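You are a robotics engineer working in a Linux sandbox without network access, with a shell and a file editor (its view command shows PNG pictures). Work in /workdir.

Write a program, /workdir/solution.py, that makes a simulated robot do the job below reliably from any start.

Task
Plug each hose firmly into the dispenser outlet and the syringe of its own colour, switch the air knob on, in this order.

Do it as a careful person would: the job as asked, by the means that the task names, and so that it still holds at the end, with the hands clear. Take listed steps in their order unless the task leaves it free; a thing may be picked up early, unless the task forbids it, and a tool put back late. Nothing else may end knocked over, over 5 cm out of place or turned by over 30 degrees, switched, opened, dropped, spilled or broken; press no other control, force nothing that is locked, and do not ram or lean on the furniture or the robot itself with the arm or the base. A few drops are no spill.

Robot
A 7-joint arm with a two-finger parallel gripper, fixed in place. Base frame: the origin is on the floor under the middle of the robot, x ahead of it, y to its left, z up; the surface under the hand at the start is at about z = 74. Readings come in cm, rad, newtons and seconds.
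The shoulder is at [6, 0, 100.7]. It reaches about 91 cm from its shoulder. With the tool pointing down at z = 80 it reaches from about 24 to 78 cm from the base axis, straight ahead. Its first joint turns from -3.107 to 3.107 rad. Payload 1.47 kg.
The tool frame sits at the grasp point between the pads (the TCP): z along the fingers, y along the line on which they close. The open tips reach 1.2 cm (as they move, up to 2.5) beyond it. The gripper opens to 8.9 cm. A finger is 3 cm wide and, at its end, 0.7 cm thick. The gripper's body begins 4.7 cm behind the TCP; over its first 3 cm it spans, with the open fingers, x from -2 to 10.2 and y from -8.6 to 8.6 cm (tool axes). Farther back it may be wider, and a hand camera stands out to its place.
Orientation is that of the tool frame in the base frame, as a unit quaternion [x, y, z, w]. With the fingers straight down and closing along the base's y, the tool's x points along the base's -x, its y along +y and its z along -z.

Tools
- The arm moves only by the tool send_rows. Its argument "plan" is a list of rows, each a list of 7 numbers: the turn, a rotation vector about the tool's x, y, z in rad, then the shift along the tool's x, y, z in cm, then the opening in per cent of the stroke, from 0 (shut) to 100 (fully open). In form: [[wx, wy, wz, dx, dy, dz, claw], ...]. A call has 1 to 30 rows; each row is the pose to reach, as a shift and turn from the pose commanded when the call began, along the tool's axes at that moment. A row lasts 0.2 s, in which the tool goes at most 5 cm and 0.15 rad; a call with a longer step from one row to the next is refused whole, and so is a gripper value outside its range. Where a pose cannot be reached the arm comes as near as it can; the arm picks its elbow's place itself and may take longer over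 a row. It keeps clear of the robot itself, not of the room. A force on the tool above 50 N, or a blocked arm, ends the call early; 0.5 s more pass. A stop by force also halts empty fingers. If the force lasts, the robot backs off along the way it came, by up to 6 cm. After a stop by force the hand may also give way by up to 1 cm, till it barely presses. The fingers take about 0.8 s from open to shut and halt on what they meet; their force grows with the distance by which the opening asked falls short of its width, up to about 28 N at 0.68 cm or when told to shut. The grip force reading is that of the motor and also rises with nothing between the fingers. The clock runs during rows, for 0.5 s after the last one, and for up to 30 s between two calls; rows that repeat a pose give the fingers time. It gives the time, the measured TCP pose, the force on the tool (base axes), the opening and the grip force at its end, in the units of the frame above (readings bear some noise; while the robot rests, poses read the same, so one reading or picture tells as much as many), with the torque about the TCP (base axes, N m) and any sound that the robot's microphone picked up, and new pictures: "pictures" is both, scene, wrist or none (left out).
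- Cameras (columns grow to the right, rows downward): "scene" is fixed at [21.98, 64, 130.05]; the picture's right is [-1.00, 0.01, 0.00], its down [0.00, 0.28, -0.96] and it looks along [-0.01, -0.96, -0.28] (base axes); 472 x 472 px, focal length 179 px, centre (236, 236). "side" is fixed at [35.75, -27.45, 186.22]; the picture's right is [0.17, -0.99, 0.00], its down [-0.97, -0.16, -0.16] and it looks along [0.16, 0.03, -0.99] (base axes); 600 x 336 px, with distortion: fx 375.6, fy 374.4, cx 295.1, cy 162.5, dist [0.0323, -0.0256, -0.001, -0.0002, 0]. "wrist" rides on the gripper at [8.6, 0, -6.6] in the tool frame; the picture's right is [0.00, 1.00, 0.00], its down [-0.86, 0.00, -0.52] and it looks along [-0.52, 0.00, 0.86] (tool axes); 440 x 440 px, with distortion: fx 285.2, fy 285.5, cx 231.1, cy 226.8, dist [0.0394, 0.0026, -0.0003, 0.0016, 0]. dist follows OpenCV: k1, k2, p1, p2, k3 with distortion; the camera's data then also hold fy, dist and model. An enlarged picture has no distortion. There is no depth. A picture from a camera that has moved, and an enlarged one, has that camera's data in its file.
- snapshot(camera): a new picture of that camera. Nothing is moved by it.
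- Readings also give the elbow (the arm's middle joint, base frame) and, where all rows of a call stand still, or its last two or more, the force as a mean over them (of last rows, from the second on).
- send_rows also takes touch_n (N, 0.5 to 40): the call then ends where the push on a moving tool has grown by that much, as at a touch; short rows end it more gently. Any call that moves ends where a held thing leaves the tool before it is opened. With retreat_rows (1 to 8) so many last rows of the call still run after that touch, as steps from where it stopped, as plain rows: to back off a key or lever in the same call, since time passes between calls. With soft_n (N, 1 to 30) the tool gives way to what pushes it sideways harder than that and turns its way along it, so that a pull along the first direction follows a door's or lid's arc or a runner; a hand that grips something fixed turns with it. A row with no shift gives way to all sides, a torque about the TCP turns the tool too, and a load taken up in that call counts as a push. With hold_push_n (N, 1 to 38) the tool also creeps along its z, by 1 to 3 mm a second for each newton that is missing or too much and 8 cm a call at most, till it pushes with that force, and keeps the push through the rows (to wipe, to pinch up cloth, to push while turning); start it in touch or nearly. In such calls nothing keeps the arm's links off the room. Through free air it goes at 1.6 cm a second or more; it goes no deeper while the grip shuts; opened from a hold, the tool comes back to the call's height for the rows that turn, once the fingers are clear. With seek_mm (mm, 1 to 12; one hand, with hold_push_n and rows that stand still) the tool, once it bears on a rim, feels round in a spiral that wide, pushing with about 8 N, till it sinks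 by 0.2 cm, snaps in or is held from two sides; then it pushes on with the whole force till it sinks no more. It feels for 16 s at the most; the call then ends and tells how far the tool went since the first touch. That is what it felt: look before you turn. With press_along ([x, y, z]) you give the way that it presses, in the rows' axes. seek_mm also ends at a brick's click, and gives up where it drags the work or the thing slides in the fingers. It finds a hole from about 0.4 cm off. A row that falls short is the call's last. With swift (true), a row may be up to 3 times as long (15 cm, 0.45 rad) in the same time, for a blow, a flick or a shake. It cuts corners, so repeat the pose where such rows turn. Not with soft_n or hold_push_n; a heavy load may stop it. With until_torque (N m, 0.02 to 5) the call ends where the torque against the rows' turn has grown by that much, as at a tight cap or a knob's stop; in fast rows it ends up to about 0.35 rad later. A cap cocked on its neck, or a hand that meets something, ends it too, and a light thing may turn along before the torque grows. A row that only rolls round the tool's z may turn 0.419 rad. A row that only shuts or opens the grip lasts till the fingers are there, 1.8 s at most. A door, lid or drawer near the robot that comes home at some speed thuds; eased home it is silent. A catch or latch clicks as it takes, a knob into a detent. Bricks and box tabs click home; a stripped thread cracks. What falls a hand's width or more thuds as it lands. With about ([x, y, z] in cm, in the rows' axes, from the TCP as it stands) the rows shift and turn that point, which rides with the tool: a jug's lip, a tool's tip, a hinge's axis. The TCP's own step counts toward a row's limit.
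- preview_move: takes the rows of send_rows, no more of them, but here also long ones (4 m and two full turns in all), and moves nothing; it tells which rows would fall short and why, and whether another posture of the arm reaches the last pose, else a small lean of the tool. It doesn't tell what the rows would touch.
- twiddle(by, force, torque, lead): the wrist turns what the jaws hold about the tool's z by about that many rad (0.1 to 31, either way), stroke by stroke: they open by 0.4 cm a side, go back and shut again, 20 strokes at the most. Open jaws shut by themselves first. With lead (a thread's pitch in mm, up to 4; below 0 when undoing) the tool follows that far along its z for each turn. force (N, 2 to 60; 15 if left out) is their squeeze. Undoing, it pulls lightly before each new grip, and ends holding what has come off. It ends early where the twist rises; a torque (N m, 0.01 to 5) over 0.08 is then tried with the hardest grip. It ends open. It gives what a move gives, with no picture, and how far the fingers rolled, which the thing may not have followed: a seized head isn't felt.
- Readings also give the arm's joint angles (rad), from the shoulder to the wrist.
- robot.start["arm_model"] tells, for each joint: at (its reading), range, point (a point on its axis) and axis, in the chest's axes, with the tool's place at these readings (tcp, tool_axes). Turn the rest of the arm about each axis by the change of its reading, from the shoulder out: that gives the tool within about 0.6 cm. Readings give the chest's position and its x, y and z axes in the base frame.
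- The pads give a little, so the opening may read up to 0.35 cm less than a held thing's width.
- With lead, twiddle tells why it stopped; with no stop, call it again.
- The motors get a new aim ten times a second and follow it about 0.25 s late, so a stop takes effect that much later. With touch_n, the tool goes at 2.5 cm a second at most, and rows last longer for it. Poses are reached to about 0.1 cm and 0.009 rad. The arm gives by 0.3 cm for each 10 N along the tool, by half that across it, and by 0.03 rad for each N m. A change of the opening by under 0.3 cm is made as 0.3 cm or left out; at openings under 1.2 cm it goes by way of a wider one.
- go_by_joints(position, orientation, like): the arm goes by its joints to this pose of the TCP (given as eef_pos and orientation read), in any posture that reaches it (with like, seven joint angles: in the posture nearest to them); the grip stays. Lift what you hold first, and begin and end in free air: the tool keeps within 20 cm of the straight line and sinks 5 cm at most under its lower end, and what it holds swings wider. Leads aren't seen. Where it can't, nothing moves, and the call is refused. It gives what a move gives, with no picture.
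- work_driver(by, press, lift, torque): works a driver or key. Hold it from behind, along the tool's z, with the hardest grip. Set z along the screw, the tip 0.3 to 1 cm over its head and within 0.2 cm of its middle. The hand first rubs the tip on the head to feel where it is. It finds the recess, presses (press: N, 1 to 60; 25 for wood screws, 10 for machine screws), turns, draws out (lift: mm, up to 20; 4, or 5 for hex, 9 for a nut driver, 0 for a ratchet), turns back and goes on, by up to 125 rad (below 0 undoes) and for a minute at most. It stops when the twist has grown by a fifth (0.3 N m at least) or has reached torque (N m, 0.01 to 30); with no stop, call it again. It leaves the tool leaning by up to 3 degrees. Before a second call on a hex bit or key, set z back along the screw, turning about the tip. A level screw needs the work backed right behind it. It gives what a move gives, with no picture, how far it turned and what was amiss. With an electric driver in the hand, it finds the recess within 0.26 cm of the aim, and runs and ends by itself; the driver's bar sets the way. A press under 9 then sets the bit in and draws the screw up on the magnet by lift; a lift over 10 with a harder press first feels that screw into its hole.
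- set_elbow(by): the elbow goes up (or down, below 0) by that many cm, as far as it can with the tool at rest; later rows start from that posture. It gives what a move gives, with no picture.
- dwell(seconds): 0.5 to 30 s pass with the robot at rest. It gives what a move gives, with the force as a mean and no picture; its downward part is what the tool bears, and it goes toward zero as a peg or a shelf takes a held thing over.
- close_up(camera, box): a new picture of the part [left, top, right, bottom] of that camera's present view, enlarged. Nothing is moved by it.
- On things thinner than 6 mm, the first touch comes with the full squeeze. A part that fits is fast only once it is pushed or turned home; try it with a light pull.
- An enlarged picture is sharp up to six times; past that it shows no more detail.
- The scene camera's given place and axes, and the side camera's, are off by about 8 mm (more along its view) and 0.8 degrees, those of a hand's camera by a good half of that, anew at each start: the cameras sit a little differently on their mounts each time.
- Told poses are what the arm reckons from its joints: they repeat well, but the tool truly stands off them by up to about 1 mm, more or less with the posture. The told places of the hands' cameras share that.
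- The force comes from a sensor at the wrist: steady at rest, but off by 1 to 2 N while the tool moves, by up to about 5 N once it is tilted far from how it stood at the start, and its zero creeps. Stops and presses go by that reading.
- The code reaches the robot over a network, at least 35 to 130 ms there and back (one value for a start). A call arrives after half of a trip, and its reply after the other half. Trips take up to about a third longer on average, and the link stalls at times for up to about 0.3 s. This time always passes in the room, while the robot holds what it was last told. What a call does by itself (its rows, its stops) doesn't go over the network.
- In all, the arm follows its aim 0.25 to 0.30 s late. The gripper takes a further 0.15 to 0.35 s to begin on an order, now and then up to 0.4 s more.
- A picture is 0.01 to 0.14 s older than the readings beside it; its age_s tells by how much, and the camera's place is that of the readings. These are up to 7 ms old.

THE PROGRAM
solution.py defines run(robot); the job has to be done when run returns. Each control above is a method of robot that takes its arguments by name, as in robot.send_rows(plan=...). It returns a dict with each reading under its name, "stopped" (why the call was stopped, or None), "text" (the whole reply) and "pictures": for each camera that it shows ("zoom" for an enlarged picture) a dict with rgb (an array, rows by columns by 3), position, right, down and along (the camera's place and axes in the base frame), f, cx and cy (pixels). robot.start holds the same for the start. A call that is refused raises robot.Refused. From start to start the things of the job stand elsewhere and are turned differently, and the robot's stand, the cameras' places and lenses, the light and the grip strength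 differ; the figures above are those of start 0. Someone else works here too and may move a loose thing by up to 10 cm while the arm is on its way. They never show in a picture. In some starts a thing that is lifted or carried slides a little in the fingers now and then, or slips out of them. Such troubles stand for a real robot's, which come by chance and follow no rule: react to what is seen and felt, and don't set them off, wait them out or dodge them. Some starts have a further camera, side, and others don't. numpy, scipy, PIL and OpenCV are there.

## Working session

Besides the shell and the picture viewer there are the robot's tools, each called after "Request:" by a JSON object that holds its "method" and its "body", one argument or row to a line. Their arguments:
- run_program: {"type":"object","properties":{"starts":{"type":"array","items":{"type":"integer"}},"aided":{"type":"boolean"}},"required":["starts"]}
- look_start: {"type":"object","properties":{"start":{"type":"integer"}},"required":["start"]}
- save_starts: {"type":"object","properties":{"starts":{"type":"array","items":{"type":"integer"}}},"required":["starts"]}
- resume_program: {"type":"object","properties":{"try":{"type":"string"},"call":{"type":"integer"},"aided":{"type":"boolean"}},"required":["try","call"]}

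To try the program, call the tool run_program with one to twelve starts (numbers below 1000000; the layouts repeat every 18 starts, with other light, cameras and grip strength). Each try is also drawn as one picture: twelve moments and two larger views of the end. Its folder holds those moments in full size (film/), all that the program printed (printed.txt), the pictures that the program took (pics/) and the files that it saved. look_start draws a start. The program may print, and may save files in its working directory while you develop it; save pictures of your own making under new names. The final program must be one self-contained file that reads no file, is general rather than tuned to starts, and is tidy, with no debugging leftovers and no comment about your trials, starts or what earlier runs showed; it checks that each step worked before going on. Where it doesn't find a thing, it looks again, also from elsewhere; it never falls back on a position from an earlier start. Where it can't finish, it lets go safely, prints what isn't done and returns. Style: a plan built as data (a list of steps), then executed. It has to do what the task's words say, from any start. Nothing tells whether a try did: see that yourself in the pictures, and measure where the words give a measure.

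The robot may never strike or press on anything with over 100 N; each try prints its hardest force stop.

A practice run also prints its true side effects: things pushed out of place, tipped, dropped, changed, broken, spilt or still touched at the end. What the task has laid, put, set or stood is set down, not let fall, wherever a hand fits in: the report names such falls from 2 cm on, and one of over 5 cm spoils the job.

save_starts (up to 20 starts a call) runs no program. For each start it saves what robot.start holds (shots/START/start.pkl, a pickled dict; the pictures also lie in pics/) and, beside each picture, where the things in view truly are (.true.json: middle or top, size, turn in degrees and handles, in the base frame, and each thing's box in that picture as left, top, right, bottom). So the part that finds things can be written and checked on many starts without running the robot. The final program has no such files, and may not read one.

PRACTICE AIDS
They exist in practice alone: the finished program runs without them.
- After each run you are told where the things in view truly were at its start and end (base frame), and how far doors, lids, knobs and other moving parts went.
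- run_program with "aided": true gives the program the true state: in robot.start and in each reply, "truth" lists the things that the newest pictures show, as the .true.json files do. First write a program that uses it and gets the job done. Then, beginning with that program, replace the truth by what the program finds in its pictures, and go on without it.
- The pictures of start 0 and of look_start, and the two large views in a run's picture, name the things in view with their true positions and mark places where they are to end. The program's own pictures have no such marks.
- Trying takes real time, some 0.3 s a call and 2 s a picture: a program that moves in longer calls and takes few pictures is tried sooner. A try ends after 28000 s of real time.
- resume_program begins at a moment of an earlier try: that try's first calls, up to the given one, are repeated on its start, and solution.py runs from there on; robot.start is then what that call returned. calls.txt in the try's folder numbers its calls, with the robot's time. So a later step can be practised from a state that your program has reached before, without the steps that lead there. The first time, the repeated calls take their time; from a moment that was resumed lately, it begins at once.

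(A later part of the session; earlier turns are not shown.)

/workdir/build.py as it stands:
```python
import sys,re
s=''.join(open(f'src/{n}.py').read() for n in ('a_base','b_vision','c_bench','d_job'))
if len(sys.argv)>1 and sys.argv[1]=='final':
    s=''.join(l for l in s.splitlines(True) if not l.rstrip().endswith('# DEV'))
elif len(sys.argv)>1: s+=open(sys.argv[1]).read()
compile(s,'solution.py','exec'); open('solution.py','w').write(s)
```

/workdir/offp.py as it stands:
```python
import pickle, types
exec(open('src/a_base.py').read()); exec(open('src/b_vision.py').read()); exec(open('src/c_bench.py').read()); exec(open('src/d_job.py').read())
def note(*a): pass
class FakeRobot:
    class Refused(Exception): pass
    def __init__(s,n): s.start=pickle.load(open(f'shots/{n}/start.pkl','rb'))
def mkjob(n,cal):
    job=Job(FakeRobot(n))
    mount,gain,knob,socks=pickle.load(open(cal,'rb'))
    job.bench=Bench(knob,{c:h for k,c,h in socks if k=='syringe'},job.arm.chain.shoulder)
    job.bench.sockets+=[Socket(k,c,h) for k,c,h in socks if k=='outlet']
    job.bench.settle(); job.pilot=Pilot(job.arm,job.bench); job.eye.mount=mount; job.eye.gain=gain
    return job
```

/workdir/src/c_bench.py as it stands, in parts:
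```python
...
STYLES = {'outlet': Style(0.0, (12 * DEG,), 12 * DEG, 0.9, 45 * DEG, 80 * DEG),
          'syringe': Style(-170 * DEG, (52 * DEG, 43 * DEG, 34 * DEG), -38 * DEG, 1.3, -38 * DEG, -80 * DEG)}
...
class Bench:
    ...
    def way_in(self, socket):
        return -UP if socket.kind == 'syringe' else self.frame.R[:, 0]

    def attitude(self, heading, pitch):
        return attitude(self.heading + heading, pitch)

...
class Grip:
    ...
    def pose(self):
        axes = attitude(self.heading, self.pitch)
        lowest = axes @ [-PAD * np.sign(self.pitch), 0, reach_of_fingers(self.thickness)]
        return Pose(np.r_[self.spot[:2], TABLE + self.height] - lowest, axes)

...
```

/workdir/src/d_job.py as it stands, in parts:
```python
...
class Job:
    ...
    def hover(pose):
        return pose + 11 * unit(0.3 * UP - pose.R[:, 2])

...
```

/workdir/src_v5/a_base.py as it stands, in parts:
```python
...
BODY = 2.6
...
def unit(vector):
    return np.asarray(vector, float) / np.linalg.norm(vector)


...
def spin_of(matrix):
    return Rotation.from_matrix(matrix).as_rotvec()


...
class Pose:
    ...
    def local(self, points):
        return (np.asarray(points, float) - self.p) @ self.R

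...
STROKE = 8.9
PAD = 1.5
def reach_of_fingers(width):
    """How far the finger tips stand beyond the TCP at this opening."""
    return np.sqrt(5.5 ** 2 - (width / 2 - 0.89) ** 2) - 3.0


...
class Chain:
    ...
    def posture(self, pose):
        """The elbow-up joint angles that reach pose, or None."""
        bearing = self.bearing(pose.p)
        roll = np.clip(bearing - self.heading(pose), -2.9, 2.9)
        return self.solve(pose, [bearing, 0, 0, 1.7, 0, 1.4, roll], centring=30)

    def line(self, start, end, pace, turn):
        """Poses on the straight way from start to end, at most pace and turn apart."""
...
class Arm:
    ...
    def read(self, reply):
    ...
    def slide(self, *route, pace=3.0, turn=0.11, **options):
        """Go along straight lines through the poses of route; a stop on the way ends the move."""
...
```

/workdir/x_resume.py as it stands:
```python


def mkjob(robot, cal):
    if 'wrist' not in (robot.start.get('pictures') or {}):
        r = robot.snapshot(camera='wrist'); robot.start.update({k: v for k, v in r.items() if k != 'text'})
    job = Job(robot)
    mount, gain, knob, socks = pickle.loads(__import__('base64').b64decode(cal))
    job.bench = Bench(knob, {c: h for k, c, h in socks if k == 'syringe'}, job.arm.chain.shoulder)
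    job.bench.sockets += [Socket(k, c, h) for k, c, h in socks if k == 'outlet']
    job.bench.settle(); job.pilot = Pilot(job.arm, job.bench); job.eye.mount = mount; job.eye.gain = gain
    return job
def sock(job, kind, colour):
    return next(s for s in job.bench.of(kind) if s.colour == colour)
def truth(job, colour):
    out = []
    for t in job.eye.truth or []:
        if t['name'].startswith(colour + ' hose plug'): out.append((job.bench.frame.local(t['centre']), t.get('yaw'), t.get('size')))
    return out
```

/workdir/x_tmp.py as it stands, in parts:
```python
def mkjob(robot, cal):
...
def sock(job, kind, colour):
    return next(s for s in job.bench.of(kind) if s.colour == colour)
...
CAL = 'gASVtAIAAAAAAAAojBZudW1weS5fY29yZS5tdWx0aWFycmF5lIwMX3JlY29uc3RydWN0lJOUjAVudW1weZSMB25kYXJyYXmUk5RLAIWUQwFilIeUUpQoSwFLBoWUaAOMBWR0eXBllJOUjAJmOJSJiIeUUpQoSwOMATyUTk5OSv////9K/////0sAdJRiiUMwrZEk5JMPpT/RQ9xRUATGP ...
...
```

```bash
cd /workdir && awk '/^325.9 free/,/^433.8/' runs/036_start105/log.txt | cut -c1-230; awk '$2>=350 && $2<=436' runs/036_start105/calls.txt | cut -c1-200
```

```text
325.9 free red outlet [-16.38   1.73  74.76] 85 True [(True, True)]
   resting 0.98 [(np.float64(0.98), 0)]
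    blob red [26.54 34.54 74.81] 130 overlap 0.98 [0.33 0.  ]
   relook [-0.1   0.01  0.06] 0.9994472341140442 [] [26.54 34.54 74.81] 39.9934429680026
   resting 0.982 [(np.float64(0.982), 0)]
   down [0.08 0.12 0.1 ] [0.1 0.9 0.2]
   width 1.67
   inspect [ 0.07  0.01 -0.  ] [ 0.01 -0.02  0.06] 0.992 1.67 tip [0.07 0.01 0.  ]
   carry 0 [array([-16.39,   0.76,  79.5 ]), array([-16.53,   3.36,  83.66]), array([-10.53,   3.36,  80.66])]
   inspect [-0.02  0.01 -0.  ] [ 0.01 -0.04  0.04] 0.981 1.73 tip [-0.02  0.02  0.  ]
      touch [-2.04  0.48 -1.12] [ 0.16  0.05 -0.15]
      5 [-4.17  0.35 -1.07] [ 0.22  0.06 -0.16] 1.49
      10 [-7.71  0.28 -0.95] [ 0.33  0.06 -0.15] 1.49
      14 [-11.84   0.13  -1.27] [ 0.37  0.07 -0.14] 1.49
      18 [-17.14   0.76   0.03] [ 0.37  0.07 -0.14] 1.49
      22 [-21.38  -0.01  -0.73] [ 0.38  0.08 -0.14] 1.49
      25 [-24.02  -0.29   0.3 ] [ 0.38  0.08 -0.14] 1.49
      28 [-28.83  -0.15   0.07] [ 0.39  0.08 -0.14] 1.49
      31 [-29.62   0.57  -1.22] [ 0.39  0.08 -0.14] 1.49
      33 [-33.12  -0.48  -0.59] [ 0.4   0.08 -0.13] 1.49
      4 [-8.18 -0.07  3.35] [ 0.4   0.08 -0.13] 1.49
      0 [-0.09  0.43  1.12] [ 0.41  0.09 -0.14] 1.49
368.9 insert red outlet (0, 0) stiff
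   ferrule 0.0
   ferrule 0.0
   gap red outlet [-2.14  0.3  -0.08] 0.89
   gap red outlet [-2.42 -0.14 -0.09] 0.98
   gap red outlet [-2.5   0.76 -0.23] 0.82
418.5 MISHAP the arm fell short
425.7 MISHAP the arm fell short
433.8 MISHAP the arm fell short
203 350.4 s send_rows
204 351.6 s send_rows
205 352.9 s send_rows
206 354.1 s send_rows
207 355.4 s send_rows
208 356.7 s send_rows
209 357.9 s send_rows
210 359.2 s send_rows
211 360.5 s send_rows
212 361.9 s send_rows
213 363.2 s send_rows
214 364.4 s send_rows
215 365.7 s send_rows
216 367.6 s send_rows
217 368.9 s send_rows
218 370.2 s send_rows
219 373.5 s send_rows
220 375.0 s send_rows
221 376.2 s send_rows
222 377.7 s send_rows
223 379.2 s send_rows
224 380.2 s send_rows
225 381.5 s send_rows
226 382.9 s send_rows
227 384.4 s send_rows
228 387.4 s send_rows
229 389.2 s send_rows
230 393.0 s go_by_joints
231 394.3 s send_rows
232 394.4 s close_up
233 397.6 s send_rows
234 400.0 s go_by_joints
235 401.5 s send_rows
236 401.6 s close_up
237 405.1 s send_rows
238 408.7 s go_by_joints
239 410.0 s send_rows
240 410.1 s close_up
241 413.4 s send_rows
242 415.3 s go_by_joints
243 416.9 s send_rows
244 418.5 s send_rows
245 420.1 s send_rows
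246 421.9 s send_rows
247 423.2 s go_by_joints
248 424.9 s send_rows
249 425.7 s send_rows
250 427.4 s send_rows
251 429.1 s send_rows
252 430.1 s go_by_joints
253 431.9 s send_rows
254 433.8 s send_rows
255 435.5 s send_rows
```

View /workdir/runs/036_start105/film.png

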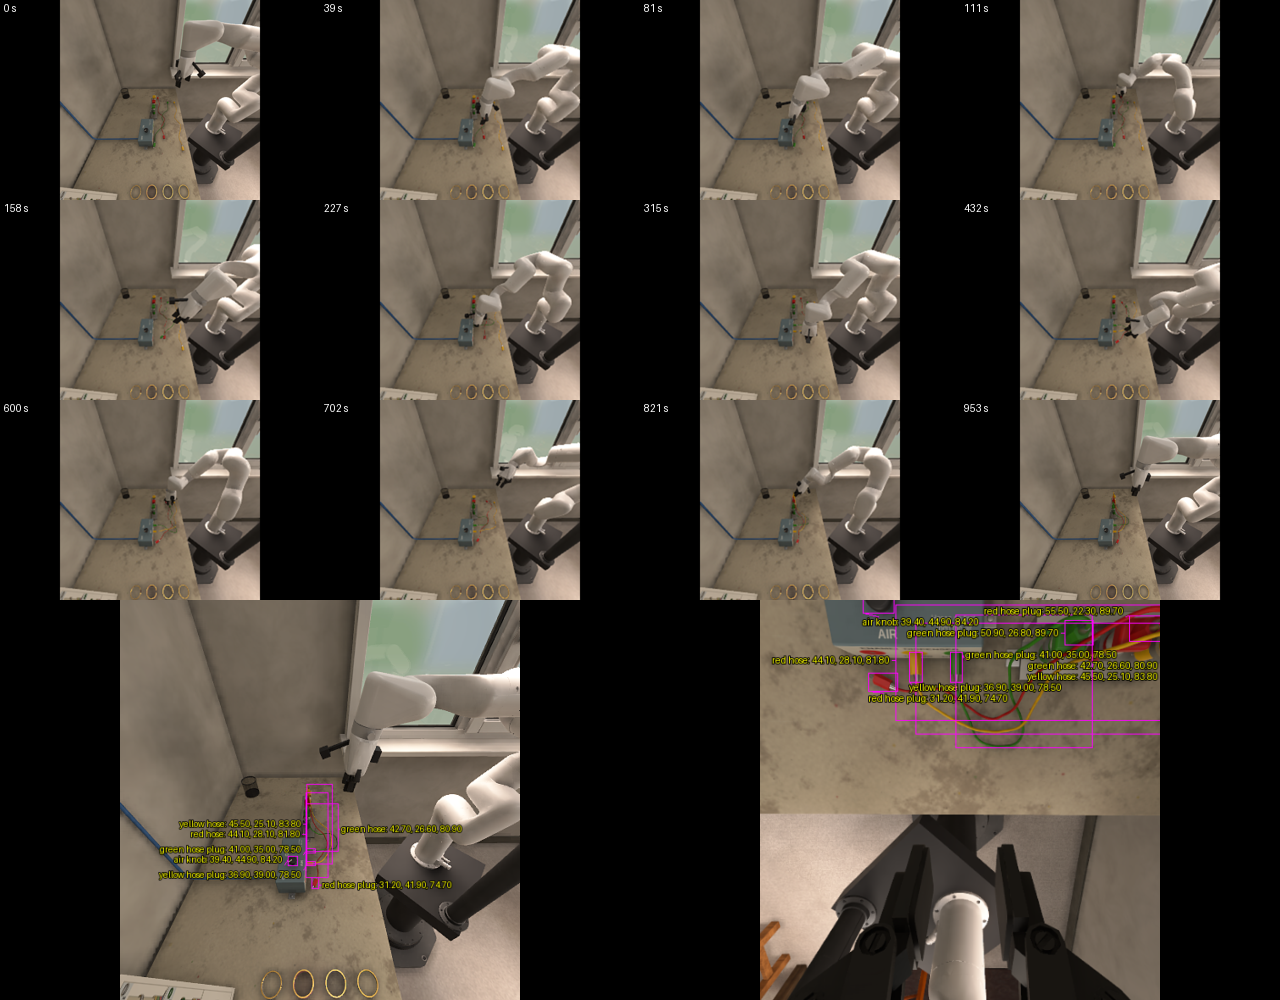

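```bash
cd /workdir && cat > t52.py <<'EOF'
import glob,re,sys
import numpy as np
rows=[]
for d in sorted(glob.glob('runs/0[23]*_start*')):
    if int(d[5:8])<22: continue
    try: L=open(d+'/log.txt').read().splitlines()
    except: continue
    cur=None
    for i,l in enumerate(L):
        m=re.match(r'\s+touch \[(.*?)\] \[(.*?)\]',l)
        if m: cur={'t':np.array(m[2].split(),float),'s':[]}; continue
        m=re.match(r'\s+(-?\d+) \[(.*?)\] \[(.*?)\] ([\d.]+)',l)
        if m and cur: cur['s'].append((int(m[1]),np.array(m[2].split(),float),np.array(m[3].split(),float),float(m[4]))); continue
        m=re.match(r'([\d.]+) insert (\w+) (\w+) (\(.*\)) (\w+)',l)
        if m and cur:
            k=0 if m[3]=='outlet' else 2; sg=1 if k==0 else -1
            nxt=[x.strip() for x in L[i+1:i+6] if 'ferrule' in x or 'touch' in x]
            seq=' '.join(f"{f}:{sg*p[k]:.2f}" for f,F,p,w in cur['s'])
            rows.append((m[3],m[5],f"{d[5:]:13s} {m[1]:6s} {m[2][0]} t{sg*cur['t'][k]:.2f} {seq} w{cur['s'][-1][3] if cur['s'] else 0} "+(' | '.join(nxt) if m[5]=='stiff' else '')))
            cur=None
for kind in ('outlet','syringe'):
    for out in sys.argv[1].split(','):
        R=[r for r in rows if r[:2]==(kind,out)]; print('==',kind,out,len(R))
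        for r in R[-int(sys.argv[2]):]: print(r[2][:230])
EOF
python t52.py stiff,rim 40; python t52.py home 8
```

```text
== outlet stiff 29
022_start31   122.7  g t0.08 5:0.13 10:0.26 14:0.35 18:0.45 22:0.77 4:0.78 0:0.78 w1.67 ferrule 0.71 | touch [-2.81  0.24  1.05] [ 0.01 -0.01 -0.  ]
023_start18   274.9  r t0.12 5:0.16 10:0.21 14:0.35 18:0.43 22:0.48 25:0.51 28:0.94 4:0.95 0:0.95 w1.68 ferrule 0.73 | touch [-3.52  0.36  1.4 ] [-0.    0.   -0.02]
023_start20   280.7  y t0.05 5:0.08 10:0.19 14:0.27 18:0.38 22:0.42 25:0.47 28:0.52 31:0.71 4:0.71 0:0.70 w1.67 ferrule 0.8 | touch [-2.63 -0.03  1.06] [-0.01  0.01 -0.01]
023_start20   354.2  r t0.07 5:0.10 10:0.17 14:0.26 18:0.37 22:0.43 25:0.44 28:0.48 31:0.58 33:0.75 4:0.76 0:0.75 w1.67 ferrule 0.76 | touch [-3.88  0.78  0.4 ] [ 0.   -0.02  0.01]
023_start21   125.7  g t0.05 5:0.08 10:0.14 14:0.21 18:0.26 4:0.27 0:0.27 w1.48 ferrule 0.84 | touch [-3.36  0.88  1.13] [-0.   -0.01  0.  ]
023_start21   375.4  r t0.10 5:0.13 10:0.25 14:0.32 18:0.42 22:0.47 25:0.51 28:0.57 31:0.78 4:0.78 0:0.78 w1.68 ferrule 0.76 | touch [-5.15  0.81  1.94] [-0.    0.   -0.01]
023_start23   126.6  g t0.09 5:0.09 10:0.16 14:0.25 18:0.35 22:0.40 25:0.43 28:0.48 31:0.55 33:0.99 4:1.00 0:0.99 w1.68 ferrule 0.63 | touch [-4.72  0.77  1.5 ] [-0.01 -0.03 -0.03]
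023_start23   250.0  r t-0.05 5:0.05 10:0.12 14:0.27 18:0.28 4:0.29 0:0.29 w1.49 ferrule 0.89 | touch [-3.15 -0.39  1.31] [-0.    0.02 -0.01]
030_start26   488.6  y t0.26 5:0.29 10:0.40 14:0.46 18:0.59 22:0.64 25:0.70 28:0.74 31:0.92 4:0.93 0:0.93 w1.68 ferrule 0.69 | touch [-4.65  0.14  1.03] [ 0.    0.01 -0.02]
030_start28   137.1  g t0.14 5:0.19 10:0.28 14:0.42 18:0.53 4:0.54 0:0.54 w1.48 ferrule 0.81 | touch [-2.74 -0.09  0.76] [-0.    0.   -0.01]
030_start28   263.6  y t0.16 5:0.21 10:0.31 14:0.36 18:0.50 4:0.51 0:0.51 w1.48 ferrule 0.81 | touch [-2.7  -0.11  0.29] [0.   0.   0.01]
033_start46   157.1  g t0.15 5:0.22 10:0.34 14:0.43 18:0.57 22:0.82 4:0.83 0:0.83 w1.68 ferrule 0.68 | touch [-2.34 -0.5   0.35] [-0.    0.01  0.  ]
033_start46   254.6  y t0.07 5:0.09 10:0.18 14:0.25 18:0.38 4:0.39 0:0.38 w1.48 ferrule 0.75 | touch [-3.9   0.02  1.01] [ 0.    0.   -0.01]
034_start47   270.7  r t0.04 5:0.10 10:0.14 14:0.24 18:0.35 22:0.41 25:0.44 28:0.49 31:0.63 33:0.78 4:0.80 0:0.79 w1.68 ferrule 0.79 | touch [-2.9  -0.22  0.59] [-0.01  0.01 -0.02]
034_start67   180.8  y t0.16 5:0.17 10:0.29 14:0.43 18:0.48 4:0.48 0:0.48 w1.48 ferrule 0.72 | touch [-3.9   0.39  0.99] [-0.01 -0.01 -0.01]
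034_start69   246.1  g t0.23 5:0.27 10:0.36 14:0.40 18:0.48 22:0.50 25:0.52 28:0.54 31:0.57 33:0.60 4:0.60 0:0.58 w1.48 ferrule 0.81 | touch [-2.3  -1.03  0.73] [0.01 0.01 0.  ]
034_start69   390.3  r t0.06 5:0.14 10:0.20 14:0.32 18:0.42 4:0.42 0:0.42 w1.55 ferrule 0.85 | touch [-3.85 -0.    0.53] [0. 0. 0.]
035_start37   150.2  g t0.05 5:0.09 10:0.23 14:0.35 18:0.46 22:0.75 4:0.76 0:0.75 w1.68 ferrule 0.68 | touch [-3.1   0.41  0.89] [-0.01  0.01 -0.01]
035_start38   246.9  r t0.07 5:0.09 10:0.17 14:0.23 18:0.34 22:0.41 25:0.44 28:0.52 31:0.62 33:0.78 4:0.79 0:0.79 w1.67 ferrule 0.84 | touch [-3.13  0.18  0.88] [0. 0. 0.]
035_start42   291.9  r t0.33 5:0.38 10:0.51 14:0.59 18:0.72 4:0.72 0:0.73 w1.48 ferrule 0.68 | touch [-2.43  0.37  0.44] [0.   0.01 0.  ]
035_start87   226.1  g t0.20 5:0.25 10:0.33 14:0.39 18:0.52 22:0.57 25:0.61 28:0.66 31:0.86 4:0.86 0:0.86 w1.68 ferrule 0.68 | touch [-2.97  0.39  0.7 ] [-0.01 -0.   -0.03]
036_start105  368.9  r t0.16 5:0.22 10:0.33 14:0.37 18:0.37 22:0.38 25:0.38 28:0.39 31:0.39 33:0.40 4:0.40 0:0.41 w1.49 ferrule 0.0 | ferrule 0.0
036_start44   121.5  g t0.12 5:0.17 10:0.28 14:0.43 18:0.47 4:0.47 0:0.46 w1.52 ferrule 0.86 | touch [-2.67  0.24  0.63] [-0.   -0.   -0.02]
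036_start44   333.8  r t0.05 5:0.08 10:0.19 14:0.28 18:0.37 4:0.38 0:0.38 w1.48 ferrule 0.82 | touch [-4.12  0.45  1.1 ] [ 0.    0.02 -0.01]
036_start48   118.9  g t0.17 5:0.21 10:0.37 14:0.48 18:0.55 4:0.55 0:0.55 w1.48 ferrule 0.84 | touch [-2.32 -0.8   0.51] [-0.    0.01 -0.  ]
036_start48   269.2  r t0.18 5:0.23 10:0.35 14:0.42 18:0.52 22:0.56 25:0.62 28:0.68 31:0.79 33:1.06 4:1.06 0:1.06 w1.67 ferrule 0.72 | touch [-2.94 -0.08  0.67] [ 0.    0.   -0.01]
036_start55   223.2  y t0.01 5:0.15 10:0.25 14:0.37 18:0.42 4:0.43 0:0.42 w1.52 ferrule 0.81 | touch [-4.35  0.21  1.36] [0. 0. 0.]
036_start56   256.3  r t0.09 5:0.13 10:0.20 14:0.26 18:0.39 22:0.46 25:0.51 28:0.60 31:0.70 33:0.92 4:0.93 0:0.93 w1.67 ferrule 0.71 | touch [-4.02  0.19  0.77] [-0.01  0.01 -0.05]
036_start57   231.9  r t0.14 5:0.17 10:0.24 14:0.42 18:0.45 22:0.53 25:0.58 28:0.63 31:0.83 4:0.93 0:0.95 w1.66 ferrule 0.7 | touch [-4.14 -0.14  0.8 ] [ 0.    0.03 -0.04]
== outlet rim 3
030_start26   173.9  y t0.31 5:0.43 4:0.45 0:0.45 w0.81 
030_start28   116.0  g t0.06 5:0.06 10:0.06 14:0.06 4:0.06 0:0.06 w1.48 
030_start28   242.5  y t0.06 5:0.06 10:0.06 14:0.06 4:0.06 0:-0.06 w1.48 
== syringe stiff 29
022_start27   417.1  r t0.23 5:0.29 10:0.41 14:0.55 18:0.57 22:0.66 25:0.71 28:1.00 4:0.99 0:0.99 w1.68 ferrule 0.72 | touch [-0.41  0.54  3.1 ] [-0.04 -0.04  0.01]
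022_start29   586.5  r t0.19 5:0.20 10:0.29 14:0.39 18:0.52 22:0.55 25:0.60 28:0.81 31:1.18 4:1.19 0:1.18 w1.68 ferrule 0.72 | touch [-0.2  -0.23  2.64] [-0.01 -0.    0.  ]
022_start31   351.3  g t0.08 5:0.13 10:0.23 14:0.30 18:0.44 22:0.48 25:0.56 28:0.84 4:0.84 0:0.85 w1.67 ferrule 0.82 | touch [-0.68  0.2   2.08] [-0.01 -0.01  0.  ]
023_start18   551.6  y t0.12 5:0.18 10:0.30 14:0.42 18:0.46 22:0.54 25:0.57 28:0.64 31:1.23 4:1.24 0:1.24 w1.68 ferrule 0.31
023_start20   587.5  y t0.07 5:0.14 10:0.22 14:0.39 18:0.42 22:0.49 25:0.52 28:0.65 31:0.89 4:0.90 0:0.90 w1.67 ferrule 0.76 | touch [-1.05  0.63  2.71] [0. 0. 0.]
023_start23   535.9  y t0.14 5:0.15 10:0.27 14:0.32 18:0.44 22:0.49 25:0.56 28:0.69 31:1.01 4:1.01 0:1.01 w1.68 ferrule 0.73 | touch [ 0.79 -0.35  2.5 ] [-0.02 -0.01  0.  ]
023_start49   452.9  g t0.15 5:0.21 10:0.30 14:0.39 18:0.46 22:0.51 25:0.58 28:0.93 4:0.93 0:0.92 w1.68 ferrule 0.72 | touch [-0.57  0.1   2.05] [ 0.01 -0.    0.  ]
030_start26   880.5  r t0.30 5:0.34 10:0.44 14:0.50 18:0.63 22:0.66 25:0.72 28:0.89 31:1.25 4:1.25 0:1.24 w1.68 ferrule 0.64 | touch [-1.    0.34  2.97] [-0.01 -0.05  0.01]
030_start30   435.4  r t0.02 5:0.05 10:0.18 14:0.23 18:0.31 22:0.37 25:0.46 28:0.52 31:0.69 4:0.71 0:0.70 w1.68 ferrule 0.71 | touch [-1.47  0.32  3.13] [-0.03 -0.03  0.01]
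030_start33   1969.3 r t0.51 5:0.51 10:0.51 14:0.69 18:0.77 4:0.78 0:0.59 w1.67 ferrule 1.52 | touch [-0.1   0.2   2.61] [ 0.03 -0.06 -0.51]
030_start34   297.0  g t0.17 5:0.25 10:0.34 14:0.50 18:0.54 22:0.62 25:0.65 28:0.70 31:1.10 4:1.11 0:1.10 w1.67 ferrule 0.36 | ferrule 0.85 | touch [-0.76  0.2   1.83] [-0.01 -0.    0.  ]
030_start34   450.5  y t0.26 5:0.28 10:0.42 14:0.50 18:0.61 22:0.65 25:0.69 28:0.85 31:1.00 4:0.99 0:0.99 w1.67 ferrule 0.76 | touch [-1.04  0.54  2.49] [-0.01 -0.01  0.  ]
030_start35   497.7  r t0.18 5:0.24 10:0.34 14:0.45 18:0.51 22:0.53 25:0.59 28:0.62 31:0.71 33:0.96 4:0.96 0:0.95 w1.67 ferrule 0.3 | ferrule 0.84 | touch [-0.48  0.28  1.9 ] [0.   0.01 0.  ]
033_start46   428.1  g t0.21 5:0.23 10:0.33 14:0.39 18:0.51 22:0.58 25:0.62 28:0.64 31:0.97 4:0.98 0:0.97 w1.68 ferrule 0.72 | touch [-1.43  0.52  3.31] [-0.01 -0.01  0.  ]
034_start36   311.2  g t0.20 5:0.23 10:0.35 14:0.49 18:0.53 22:0.60 25:0.64 28:0.87 4:0.89 0:0.88 w1.68 ferrule 0.75 | touch [-1.56  0.44  2.85] [-0.02 -0.01  0.01]
034_start47   451.1  r t0.09 5:0.11 10:0.21 14:0.33 18:0.45 22:0.48 25:0.50 28:0.62 31:1.02 4:1.03 0:1.02 w1.68 ferrule 0.79 | touch [-0.57  0.32  2.2 ] [0. 0. 0.]
034_start69   649.1  y t0.18 5:0.18 10:0.30 14:0.37 18:0.49 22:0.53 25:0.57 28:0.78 31:1.18 4:1.19 0:1.17 w1.66 ferrule 0.81 | touch [-1.53  0.82  3.06] [-0.02  0.01 -0.  ]
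035_start37   975.0  y t0.00 5:0.09 10:0.19 14:0.23 18:0.39 22:0.44 25:0.49 28:0.69 4:0.70 0:0.70 w1.68 ferrule 0.76 | touch [-0.91  0.21  1.96] [0.01 0.01 0.01]
035_start38   357.2  g t0.12 5:0.17 10:0.28 14:0.31 18:0.45 22:0.49 25:0.54 28:0.69 31:1.00 4:1.00 0:0.99 w1.67 ferrule 0.68 | touch [-0.83  0.08  2.14] [-0.01 -0.   -0.  ]
035_start39   450.3  y t0.16 5:0.24 10:0.35 14:0.48 18:0.52 22:0.57 25:0.63 28:0.87 4:0.87 0:0.87 w1.68 ferrule 0.71 | touch [-1.37  0.94  3.86] [-0.03 -0.02  0.01]
035_start40   456.7  r t0.10 5:0.13 10:0.26 14:0.34 18:0.43 22:0.51 25:0.54 28:0.72 31:1.10 4:1.11 0:1.12 w1.68 ferrule 0.76 | touch [-1.63  0.84  3.19] [-0.02 -0.   -0.  ]
035_start40   538.7  y t0.12 5:0.17 10:0.28 14:0.31 18:0.44 22:0.50 25:0.60 28:0.81 4:0.82 0:0.82 w1.68 ferrule 0.76 | touch [-1.35  0.66  4.85] [-0.08 -0.03  0.01]
035_start41   465.6  y t0.13 5:0.18 10:0.30 14:0.40 18:0.49 22:0.55 25:0.59 28:0.74 31:1.16 4:1.17 0:1.17 w1.68 ferrule 0.76 | touch [-0.99  0.68  2.6 ] [-0.01  0.02  0.01]
036_start43   472.9  g t0.09 5:0.15 10:0.29 14:0.32 18:0.45 22:0.51 25:0.55 28:0.79 4:0.81 0:0.80 w1.68 ferrule 0.72 | touch [-1.11  0.45  2.71] [-0. -0. -0.]
036_start44   445.8  g t0.12 5:0.19 10:0.27 14:0.33 18:0.46 22:0.52 25:0.58 28:0.65 31:1.02 4:1.03 0:1.03 w1.68 ferrule 0.82 | touch [-1.64  0.94  4.68] [-0.   -0.03  0.01]
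036_start48   539.2  y t0.27 5:0.32 10:0.41 14:0.48 18:0.61 22:0.65 25:0.70 28:0.81 31:0.99 4:0.99 0:0.99 w1.67 ferrule 0.76 | touch [-1.14  0.48  2.81] [-0.   -0.01  0.  ]
036_start52   343.9  g t0.20 5:0.28 10:0.35 14:0.40 18:0.51 22:0.56 25:0.60 28:0.73 31:1.04 4:1.03 0:1.02 w1.68 ferrule 0.68 | touch [0.19 0.05 2.36] [-0.05 -0.03 -0.03]
036_start60   432.8  r t0.08 5:0.12 10:0.19 14:0.29 18:0.40 22:0.44 25:0.50 28:0.63 31:1.15 4:1.15 0:1.15 w1.68 ferrule 0.66 | touch [-1.17  0.41  2.62] [-0.01 -0.01  0.  ]
036_start60   515.9  y t0.09 5:0.13 10:0.24 14:0.40 18:0.45 22:0.51 25:0.54 28:0.81 4:0.82 0:0.82 w1.68 ferrule 0.66 | touch [-1.24  0.19  1.94] [-0.03 -0.01 -0.  ]
== syringe rim 23
030_start33   528.8  r t0.21 5:0.22 10:0.22 14:0.21 4:0.21 0:0.15 w1.67 
030_start33   546.6  r t0.22 5:0.22 10:0.21 14:0.22 4:0.21 0:0.13 w1.67 
030_start33   564.5  r t0.22 5:0.23 10:0.22 14:0.22 4:0.22 0:0.16 w1.67 
030_start33   583.6  r t0.38 5:0.41 10:0.41 14:0.41 4:0.40 0:0.38 w1.67 
030_start33   601.6  r t0.24 5:0.24 10:0.24 14:0.24 4:0.24 0:0.12 w1.67 
030_start33   619.5  r t0.24 5:0.24 10:0.23 14:0.24 4:0.24 0:0.24 w1.67 
030_start33   637.5  r t0.23 5:0.24 10:0.23 14:0.24 4:0.24 0:0.06 w1.67 
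030_start33   656.8  r t0.34 5:0.39 10:0.39 14:0.40 4:0.39 0:0.33 w1.67 
030_start33   1244.5 r t0.24 5:0.24 10:0.24 14:0.25 4:0.24 0:0.15 w1.67 
030_start33   1262.2 r t0.24 5:0.24 10:0.24 14:0.24 4:0.24 0:0.15 w1.67 
030_start33   1280.0 r t0.24 5:0.24 10:0.24 14:0.24 4:0.23 0:0.11 w1.67 
030_start33   1299.1 r t0.26 5:0.39 10:0.39 14:0.40 18:0.41 4:0.41 0:0.37 w1.67 
030_start33   1317.2 r t0.26 5:0.28 10:0.28 14:0.28 4:0.27 0:0.16 w1.67 
030_start33   1336.5 r t0.29 5:0.28 10:0.28 14:0.29 4:0.29 0:0.19 w1.67 
030_start33   1354.3 r t0.27 5:0.27 10:0.27 14:0.27 4:0.27 0:0.26 w1.67 
030_start33   1374.6 r t0.34 5:0.35 10:0.38 14:0.45 18:0.46 4:0.45 0:0.41 w1.52 
030_start33   1594.2 r t0.25 5:0.24 10:0.25 14:0.25 4:0.25 0:0.25 w1.67 
030_start33   1611.9 r t0.26 5:0.27 10:0.26 14:0.26 4:0.27 0:0.12 w1.67 
030_start33   1629.6 r t0.28 5:0.28 10:0.28 14:0.30 4:0.29 0:0.19 w1.67 
030_start33   1649.8 r t0.34 5:0.46 10:0.46 14:0.47 18:0.50 4:0.50 0:0.42 w1.67 
030_start33   1908.5 r t0.23 5:0.23 10:0.23 14:0.30 4:0.30 0:0.23 w1.67 
030_start33   1927.6 r t0.29 5:0.29 10:0.30 14:0.36 4:0.36 0:0.27 w1.67 
030_start33   1946.8 r t0.38 5:0.38 10:0.38 14:0.45 4:0.46 0:0.33 w1.67 
== outlet home 103
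036_start55   359.0  r t0.14 5:0.23 10:0.37 14:0.48 18:0.53 22:0.64 25:1.07 22:1.08 4:1.09 0:1.08 -4:1.09 0:1.09 w1.56 
036_start56   159.2  g t0.12 5:0.17 10:0.26 14:0.32 18:0.44 22:0.50 25:0.55 28:0.61 31:1.04 28:1.05 4:1.05 0:1.05 -4:1.05 0:1.05 w1.67 
036_start56   208.4  y t0.13 5:0.16 10:0.25 14:0.38 18:0.48 22:0.55 25:0.98 22:1.00 4:1.00 0:1.00 -4:1.00 0:0.99 w1.67 
036_start57   130.3  g t0.20 5:0.23 10:0.33 14:0.45 18:0.50 22:0.57 25:0.61 28:1.05 25:1.05 4:1.07 0:1.07 -4:1.06 0:1.06 w1.66 
036_start57   182.4  y t0.18 5:0.24 10:0.35 14:0.48 18:0.56 22:0.61 25:1.04 22:1.04 4:1.04 0:1.04 -4:1.04 0:1.04 w1.66 
036_start60   154.0  g t0.08 5:0.11 10:0.26 14:0.36 18:0.44 22:0.50 25:0.55 28:0.99 25:0.99 4:0.99 0:0.99 -4:0.99 0:0.99 w1.68 
036_start60   205.9  y t0.15 5:0.16 10:0.25 14:0.41 18:0.49 22:0.57 25:0.94 22:0.94 4:0.94 0:0.94 -4:0.93 0:0.94 w1.68 
036_start60   285.1  r t0.16 5:0.23 10:0.34 14:0.44 18:0.49 22:0.54 25:0.58 28:0.97 25:0.98 4:0.98 0:0.99 -4:0.99 0:0.98 w1.57 
== syringe home 101
036_start55   577.4  y t0.11 5:0.19 10:0.28 14:0.44 18:0.49 22:0.55 25:0.59 28:1.05 25:1.05 4:1.05 0:1.05 -4:1.05 0:1.04 w1.68 
036_start56   374.3  g t0.21 5:0.28 10:0.44 14:0.53 18:0.59 22:1.05 19:1.05 4:1.06 0:1.06 -4:1.05 0:1.05 w1.67 
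036_start56   478.7  r t0.21 5:0.28 10:0.38 14:0.52 18:0.58 22:0.65 25:1.09 22:1.11 4:1.10 0:1.10 -4:1.10 0:1.11 w1.67 
036_start56   544.5  y t0.15 5:0.23 10:0.34 14:0.48 18:0.55 22:0.63 25:1.09 22:1.10 4:1.10 0:1.10 -4:1.10 0:1.11 w1.67 
036_start57   344.7  g t0.21 5:0.29 10:0.41 14:0.53 18:0.58 22:0.65 25:0.73 28:1.21 25:1.21 4:1.20 0:1.19 -4:1.19 0:1.18 w1.66 
036_start57   413.9  r t0.17 5:0.29 10:0.39 14:0.52 18:0.58 22:0.68 25:1.19 22:1.19 4:1.20 0:1.20 -4:1.19 0:1.19 w1.66 
036_start57   482.7  y t0.19 5:0.24 10:0.40 14:0.55 18:0.58 22:0.64 25:1.16 22:1.16 4:1.16 0:1.16 -4:1.16 0:1.15 w1.66 
036_start60   367.9  g t0.09 5:0.19 10:0.34 14:0.41 18:0.50 22:0.93 19:0.94 4:0.94 0:0.93 -4:0.94 0:0.92 w1.68 
```

```bash
cd /workdir && cat mkx.py; cat e1.py; grep -h "   gap" runs/03[3-6]_*/log.txt | sed 's/\[ */[/' | awk '{print $3, $NF}' | sort | uniq -c | awk '{printf "%s %s x%s; ", $2,$3,$1}'; echo; awk '/^2[0-9][0-9]\.[0-9] free red outlet/,/insert red outlet/' runs/036_start50/log.txt | grep -v "^      " | cut -c1-200
```

```text
import sys,base64,subprocess
# usage: mkx.py cal.pkl exp.py
cal=base64.b64encode(open(sys.argv[1],'rb').read()).decode()
open('x_tmp.py','w').write(open('x_resume.py').read()+f'CAL = {cal!r}\n'+open(sys.argv[2]).read())
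subprocess.run(['python','build.py','x_tmp.py'],check=True)
def run(robot):
    job = mkjob(robot, CAL); arm = job.arm; b = job.bench; arm.opening = 100 * arm.width / STROKE
    for s in b.of('outlet') + b.ranked('syringe')[:1]: s.state = 'home'
    def dump(v, name): pickle.dump((v.image.astype(np.float16), v.focal, v.centre, v.camera.p, v.camera.R, v.hidden, job.eye.truth), open(name + '.pkl', 'wb'))
    for k in (1, 2):
        socket = b.ranked('syringe')[k]
        plug, view = job.locate(socket)
        close = b.hide(job.eye.look(plug.p, margin=4.0)); dump(close, f'close{k}')
        note('truth', [t for t in job.eye.truth if t['name'].startswith(socket.colour + ' hose plug')])
        fit_resting([close], socket.colour, plug)
        grip = plug_grip(plug, STYLES['syringe'], 34 * DEG)
        job.pilot.go(job.hover(grip.pose()))
        near = b.hide(job.eye.look(plug.p, margin=6.0)); dump(near, f'near{k}')
        note('both')
        fit_resting([close, near], socket.colour, plug)
outlet 0.0 x9; outlet 0.68 x1; outlet 0.69 x1; outlet 0.74 x1; outlet 0.82 x1; outlet 0.89 x1; outlet 0.98 x1; outlet 0.99 x12; outlet 1.0 x66; syringe 0.0 x3; syringe 0.49 x1; syringe 0.52 x1; syringe 0.54 x1; syringe 0.98 x7; syringe 0.99 x49; syringe 1.0 x21; 
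```

```bash
cd /workdir && cat x_resume.py; cat gv.py; ls runs/036_start105/gap_*; grep -h "   gap" runs/03[3-6]_*/log.txt | awk '$NF<0.985' | cut -c1-100; grep -n -B12 "no free way" runs/036_start50/log.txt | grep -v "^[0-9]*-      " | cut -c1-200
```

```text
def mkjob(robot, cal):
    if 'wrist' not in (robot.start.get('pictures') or {}):
        r = robot.snapshot(camera='wrist'); robot.start.update({k: v for k, v in r.items() if k != 'text'})
    job = Job(robot)
    mount, gain, knob, socks = pickle.loads(__import__('base64').b64decode(cal))
    job.bench = Bench(knob, {c: h for k, c, h in socks if k == 'syringe'}, job.arm.chain.shoulder)
    job.bench.sockets += [Socket(k, c, h) for k, c, h in socks if k == 'outlet']
    job.bench.settle(); job.pilot = Pilot(job.arm, job.bench); job.eye.mount = mount; job.eye.gain = gain
    return job
def sock(job, kind, colour):
    return next(s for s in job.bench.of(kind) if s.colour == colour)
def truth(job, colour):
    out = []
    for t in job.eye.truth or []:
        if t['name'].startswith(colour + ' hose plug'): out.append((job.bench.frame.local(t['centre']), t.get('yaw'), t.get('size')))
    return out
import sys
exec(open('offp.py').read())
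tiles=[]
for f in sys.argv[1:]:
    im,fo,ce,cp,cR,gp,gR,pp,pR,col,w=pickle.load(open(f,'rb'))
    v=View.__new__(View); v.image=im.astype(np.float32); v.focal=fo; v.centre=ce; v.camera=Pose(cp,cR); v.hidden=np.zeros(im.shape[:2],bool)
    a=np.uint8(np.clip(v.image*1.3,0,255))[:,:,::-1].copy(); m=cv2.cvtColor(np.uint8(v.mask(col))*200,cv2.COLOR_GRAY2BGR)
    for i in (a,m):
        cv2.polylines(i,[cv2.convexHull(np.int32(v.project(Pose(gp,gR)(PLUG_BODY))))],True,(255,255,0),1)
        cv2.polylines(i,[cv2.convexHull(np.int32(v.project(Pose(pp,pR)(PLUG_BODY))))],True,(255,0,255),1)
    tiles.append(np.vstack([cv2.resize(a,(330,330)),cv2.resize(m,(330,330))]))
cv2.imwrite('m.png',np.hstack(tiles))
runs/036_start105/gap_0394.pkl
runs/036_start105/gap_0401.pkl
runs/036_start105/gap_0410.pkl
runs/036_start105/gap_0826.pkl
runs/036_start105/gap_0828.pkl
runs/036_start105/gap_0832.pkl
runs/036_start105/gap_0838.pkl
runs/036_start105/gap_0846.pkl
runs/036_start105/gap_0855.pkl
runs/036_start105/gap_0862.pkl
runs/036_start105/gap_0867.pkl
   gap red syringe [0.06 0.02 0.05] 0.98
   gap red syringe [0.26 0.17 0.19] 0.0
   gap red syringe [-0.04  0.1  -0.05] 0.0
   gap red syringe [ 1.13  0.06 -0.04] 0.0
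   gap green syringe [-1.01  0.24 -0.02] 0.52
   gap green syringe [-1.15  0.24 -0.03] 0.49
   gap green syringe [-0.85  0.17  0.01] 0.54
   gap green syringe [0.06 0.1  0.05] 0.98
   gap yellow syringe [0.12 0.04 0.07] 0.98
   gap yellow syringe [ 0.16 -0.03  0.05] 0.98
   gap green syringe [0.02 0.1  0.03] 0.98
   gap red outlet [ 2.   -0.    0.01] 0.0
   gap red outlet [1.86 0.04 0.02] 0.0
   gap red outlet [ 1.9  -0.04  0.03] 0.0
   gap red outlet [-2.14  0.3  -0.08] 0.89
   gap red outlet [-2.42 -0.14 -0.09] 0.98
   gap red outlet [-2.5   0.76 -0.23] 0.82
   gap red outlet [-2.61  0.13  0.12] 0.74
   gap red outlet [-2.66 -0.22 -0.05] 0.69
   gap red outlet [-2.74  0.51  0.08] 0.68
   gap yellow outlet [ 2.03 -0.02  0.01] 0.0
   gap yellow outlet [1.89 0.03 0.02] 0.0
   gap yellow outlet [ 1.93 -0.03  0.02] 0.0
   gap green outlet [ 2.02 -0.01  0.01] 0.0
   gap green outlet [1.88 0.03 0.02] 0.0
   gap green outlet [ 1.92 -0.03  0.02] 0.0
   gap yellow syringe [ 0.01 -0.02  0.06] 0.98
   gap green syringe [0.02 0.02 0.06] 0.98
100-    blob red [59.95 -5.11 74.78] -62 overlap 0.94 [0.39 0.  ]
101-    blob yellow [53.32 -3.15 74.74] -32 overlap 0.95 [0.27 0.  ]
102-233.5 free green syringe [-19.95 -27.15  74.75] -57 True [(True, True), (True, True), (True, True)]
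103-   crossings red green [-21.05 -39.72  74.78] [-19.69 -28.93  74.45] [] []
104-   crossings red green [-21.05 -39.72  74.78] [-15.43  -5.9   74.45] [] [35.55]
105-   resting 0.99 [(np.float64(0.99), 0)]
106-    blob green [51.86  4.57 74.81] -11 overlap 1.0 [0.32 0.  ]
107-   relook [0.04 0.01 0.06] 0.9999716795438317 [] [51.86  4.57 74.81] -101.37249912206302
108-   resting 0.993 [(np.float64(0.993), 0)]
109-   down [ 0.   -0.    0.01] [-0.6  0.1  0.6]
110-   width 1.68
111-   inspect [-0.09 -0.04  0.  ] [ 0.   -0.01  0.01] 0.998 1.68 tip [-0.09 -0.04  0.  ]
112:248.8 MISHAP there is no free way for the plug
113-    blob green [51.79  4.52 74.76] -11 overlap 0.95 [0.37 0.  ]
114-    blob red [59.93 -5.13 74.78] -62 overlap 0.93 [0.43 0.  ]
115-    blob yellow [53.29 -3.14 74.74] -32 overlap 0.94 [0.29 0.  ]
116-282.0 free green syringe [-19.96 -27.14  74.76] -56 True [(True, True), (True, True), (True, True)]
117-   resting 0.99 [(np.float64(0.99), 0)]
118-    blob green [51.84  4.58 74.79] -11 overlap 0.99 [0.33 0.  ]
119-   relook [0.05 0.02 0.04] 0.9999594724703388 [] [51.84  4.58 74.79] -101.30224601148393
120-   resting 0.992 [(np.float64(0.992), 0)]
121-   down [-0.03  0.03  0.04] [-0.8  0.1  0.4]
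122-   width 1.68
123-   inspect [-0.09 -0.04  0.  ] [ 0.   -0.    0.01] 0.996 1.68 tip [-0.09 -0.04  0.  ]
124:296.7 MISHAP there is no free way for the plug
```

```bash
cd /workdir && python gv.py runs/036_start105/gap_0394.pkl runs/036_start105/gap_0401.pkl runs/036_start105/gap_0410.pkl runs/036_start105/gap_0855.pkl && cat > e1.py <<'EOF'
def run(robot):
    job = mkjob(robot, CAL); arm = job.arm; b = job.bench; arm.opening = 100 * 3.2 / STROKE
    socket = sock(job, 'outlet', 'red'); style, way = STYLES['outlet'], b.way_in(socket)
    axes = b.attitude(style.heading, style.shoulder_pitch)
    corner = axes @ [PAD, 0, reach_of_fingers(0.8)]
    past = unit(axes[:, 2] - (axes[:, 2] @ way) * way)
    beside = Pose(socket.hole - (BODY - 1.05) * way + 0.1 * past - corner, axes)
    print('now', arm.pose.p, arm.joints, 'hover', job.hover(beside).p, arm.chain.posture(job.hover(beside)), arm.chain.posture(beside))
    print(robot.start['text'][:900])
    goal = beside - 4 * axes[:, 2]
    poses = arm.chain.line(arm.pose, goal, 3.0, 0.11)
    rows = [[*spin_of(arm.pose.R.T @ p.R), *arm.pose.local(p.p), arm.opening] for p in poses]
    print(robot.preview_move(plan=np.array(rows).tolist())['text'])
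    arm.slide(goal); print(arm.reply['text'], goal.p)
EOF
python mkx.py runs/036_start105/cal.pkl e1.py
```

```text
(no output)
```

View /workdir/m.png

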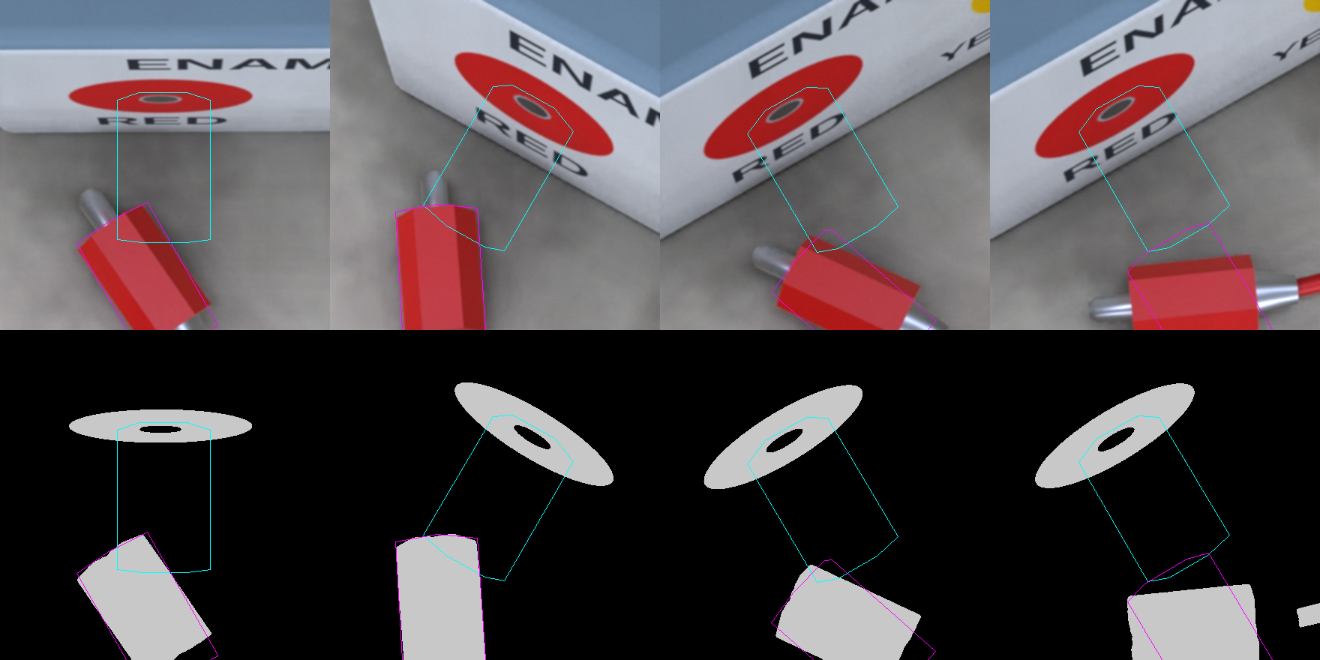

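Request:
{"method": "resume_program", "body": {
  "try": "036_start105",
  "call": 243
}}

```text
start 105: the program ran to its end; ended at 419 s after 3 calls; force stops 0; side effects: none; picture: runs/037_start105/film.png
truly, at the start (base frame, cm): yellow hose middle [31.6, 15.8, 74.3]; yellow hose plug middle [14.4, 32.8, 74.7], turned 45.0 degrees; yellow hose plug middle [48.8, -1.2, 74.7], turned -135.0 degrees; green hose middle [42.0, 24.5, 74.4]; green hose plug middle [30.9, 45.4, 74.7], turned 35.0 degrees; green hose plug middle [53.8, 4.1, 74.7], turned -144.0 degrees; red hose middle [48.2, 20.8, 74.3]; red hose plug middle [29.9, 36.0, 74.7], turned 48.0 degrees; red hose plug middle [67.0, 6.1, 74.7], turned -131.0 degrees; air knob middle [39.4, 44.9, 84.2], turned to 0.0 degrees (shut 0.0, open 90.0)
truly, at the end (base frame, cm): yellow hose middle [35.8, 17.9, 75.2]; yellow hose plug middle [36.9, 39.0, 78.5], turned -46.0 degrees; yellow hose plug middle [48.8, -1.2, 74.7], turned -134.0 degrees; green hose middle [36.0, 22.4, 75.2]; green hose plug middle [41.0, 35.0, 78.5], turned -45.0 degrees; green hose plug middle [51.0, 9.3, 74.7], turned -129.0 degrees; red hose middle [39.5, 21.8, 74.4]; red hose plug middle [31.2, 42.1, 74.7], turned -11.0 degrees; red hose plug middle [58.2, 8.1, 74.7], turned -117.0 degrees; air knob middle [39.4, 44.9, 84.2], turned to 0.0 degrees (shut 0.0, open 90.0); wide blue bangle middle [7.3, 57.3, 74.7], turned 169.0 degrees; wide pink bangle middle [13.4, 63.5, 75.0], turned 152.0 degrees; green bangle middle [1.1, 51.2, 74.4], turned -172.0 degrees; white bangle middle [19.6, 69.6, 74.4], turned 173.0 degrees; white bangle middle [1.1, 63.6, 74.4], turned 158.0 degrees; red bangle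 middle [7.2, 69.7, 74.4], turned -171.0 degrees
truly, parts that move: air knob turns from 0 (shut) to 90 (open) degrees: 0 at the start, 0 to 0 on the way, 0 at the end
now [26.27 36.3  88.01] [-0.16 -0.55  1.17  2.92 -0.63 -0.42  1.06] hover [26.21 36.38 88.04] [-0.01 -0.44  1.16  2.95 -0.18 -0.37  0.68] [ 0.78  0.24  0.25  2.43 -2.52  0.36  2.68]
clock: 416.9
eef_pos: [26.27, 36.3, 88.01]
orientation: [0.853, 0.355, 0.353, -0.148]
wrist_force: [0.5, -0.1, 0.3]
ft_torque: [-0.01, 0.07, 0.07]
gripper_width: 3.21
grasp_force: 0.0
joint angles: [-0.157, -0.55, 1.169, 2.916, -0.634, -0.417, 1.065]
elbow: [-6.61, 6.88, 126.79]
joints allow a turn about the tool's z of: [0.873, -0.524]
chest position: [-0.01, 0.0, 100.71]
chest axes: [[1.0, 0.0, 0.0], [0.0, 1.0, 0.0], [0.0, 0.0, 1.0]]
would fall short: row 2 (row 2: the arm would meet the robot's body; short by 1.2 cm and 0.0 rad; another posture of the arm reaches the last pose)
clock: 418.8
eef_pos: [27.46, 37.65, 85.04]
orientation: [0.852, 0.356, 0.354, -0.145]
wrist_force: [0.3, 0.1, -0.2]
ft_torque: [0.01, 0.03, 0.05]
gripper_width: 3.21
grasp_force: 0.1
joint angles: [-0.489, -0.438, 1.641, 2.89, -0.134, -0.506, 0.672]
elbow: [-2.8, 10.61, 127.11]
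out of reach, approached as far as the arm can: row 2 (row 2: the arm would meet the robot's body; short by 1.2 cm and 0.0 rad)
joints allow a turn about the tool's z of: [3.142, 0.0]
chest position: [-0.01, 0.0, 100.71]
chest axes: [[1.0, 0.0, 0.0], [0.0, 1.0, 0.0], [0.0, 0.0, 1.0]] [28.67 38.86 81.87]
```

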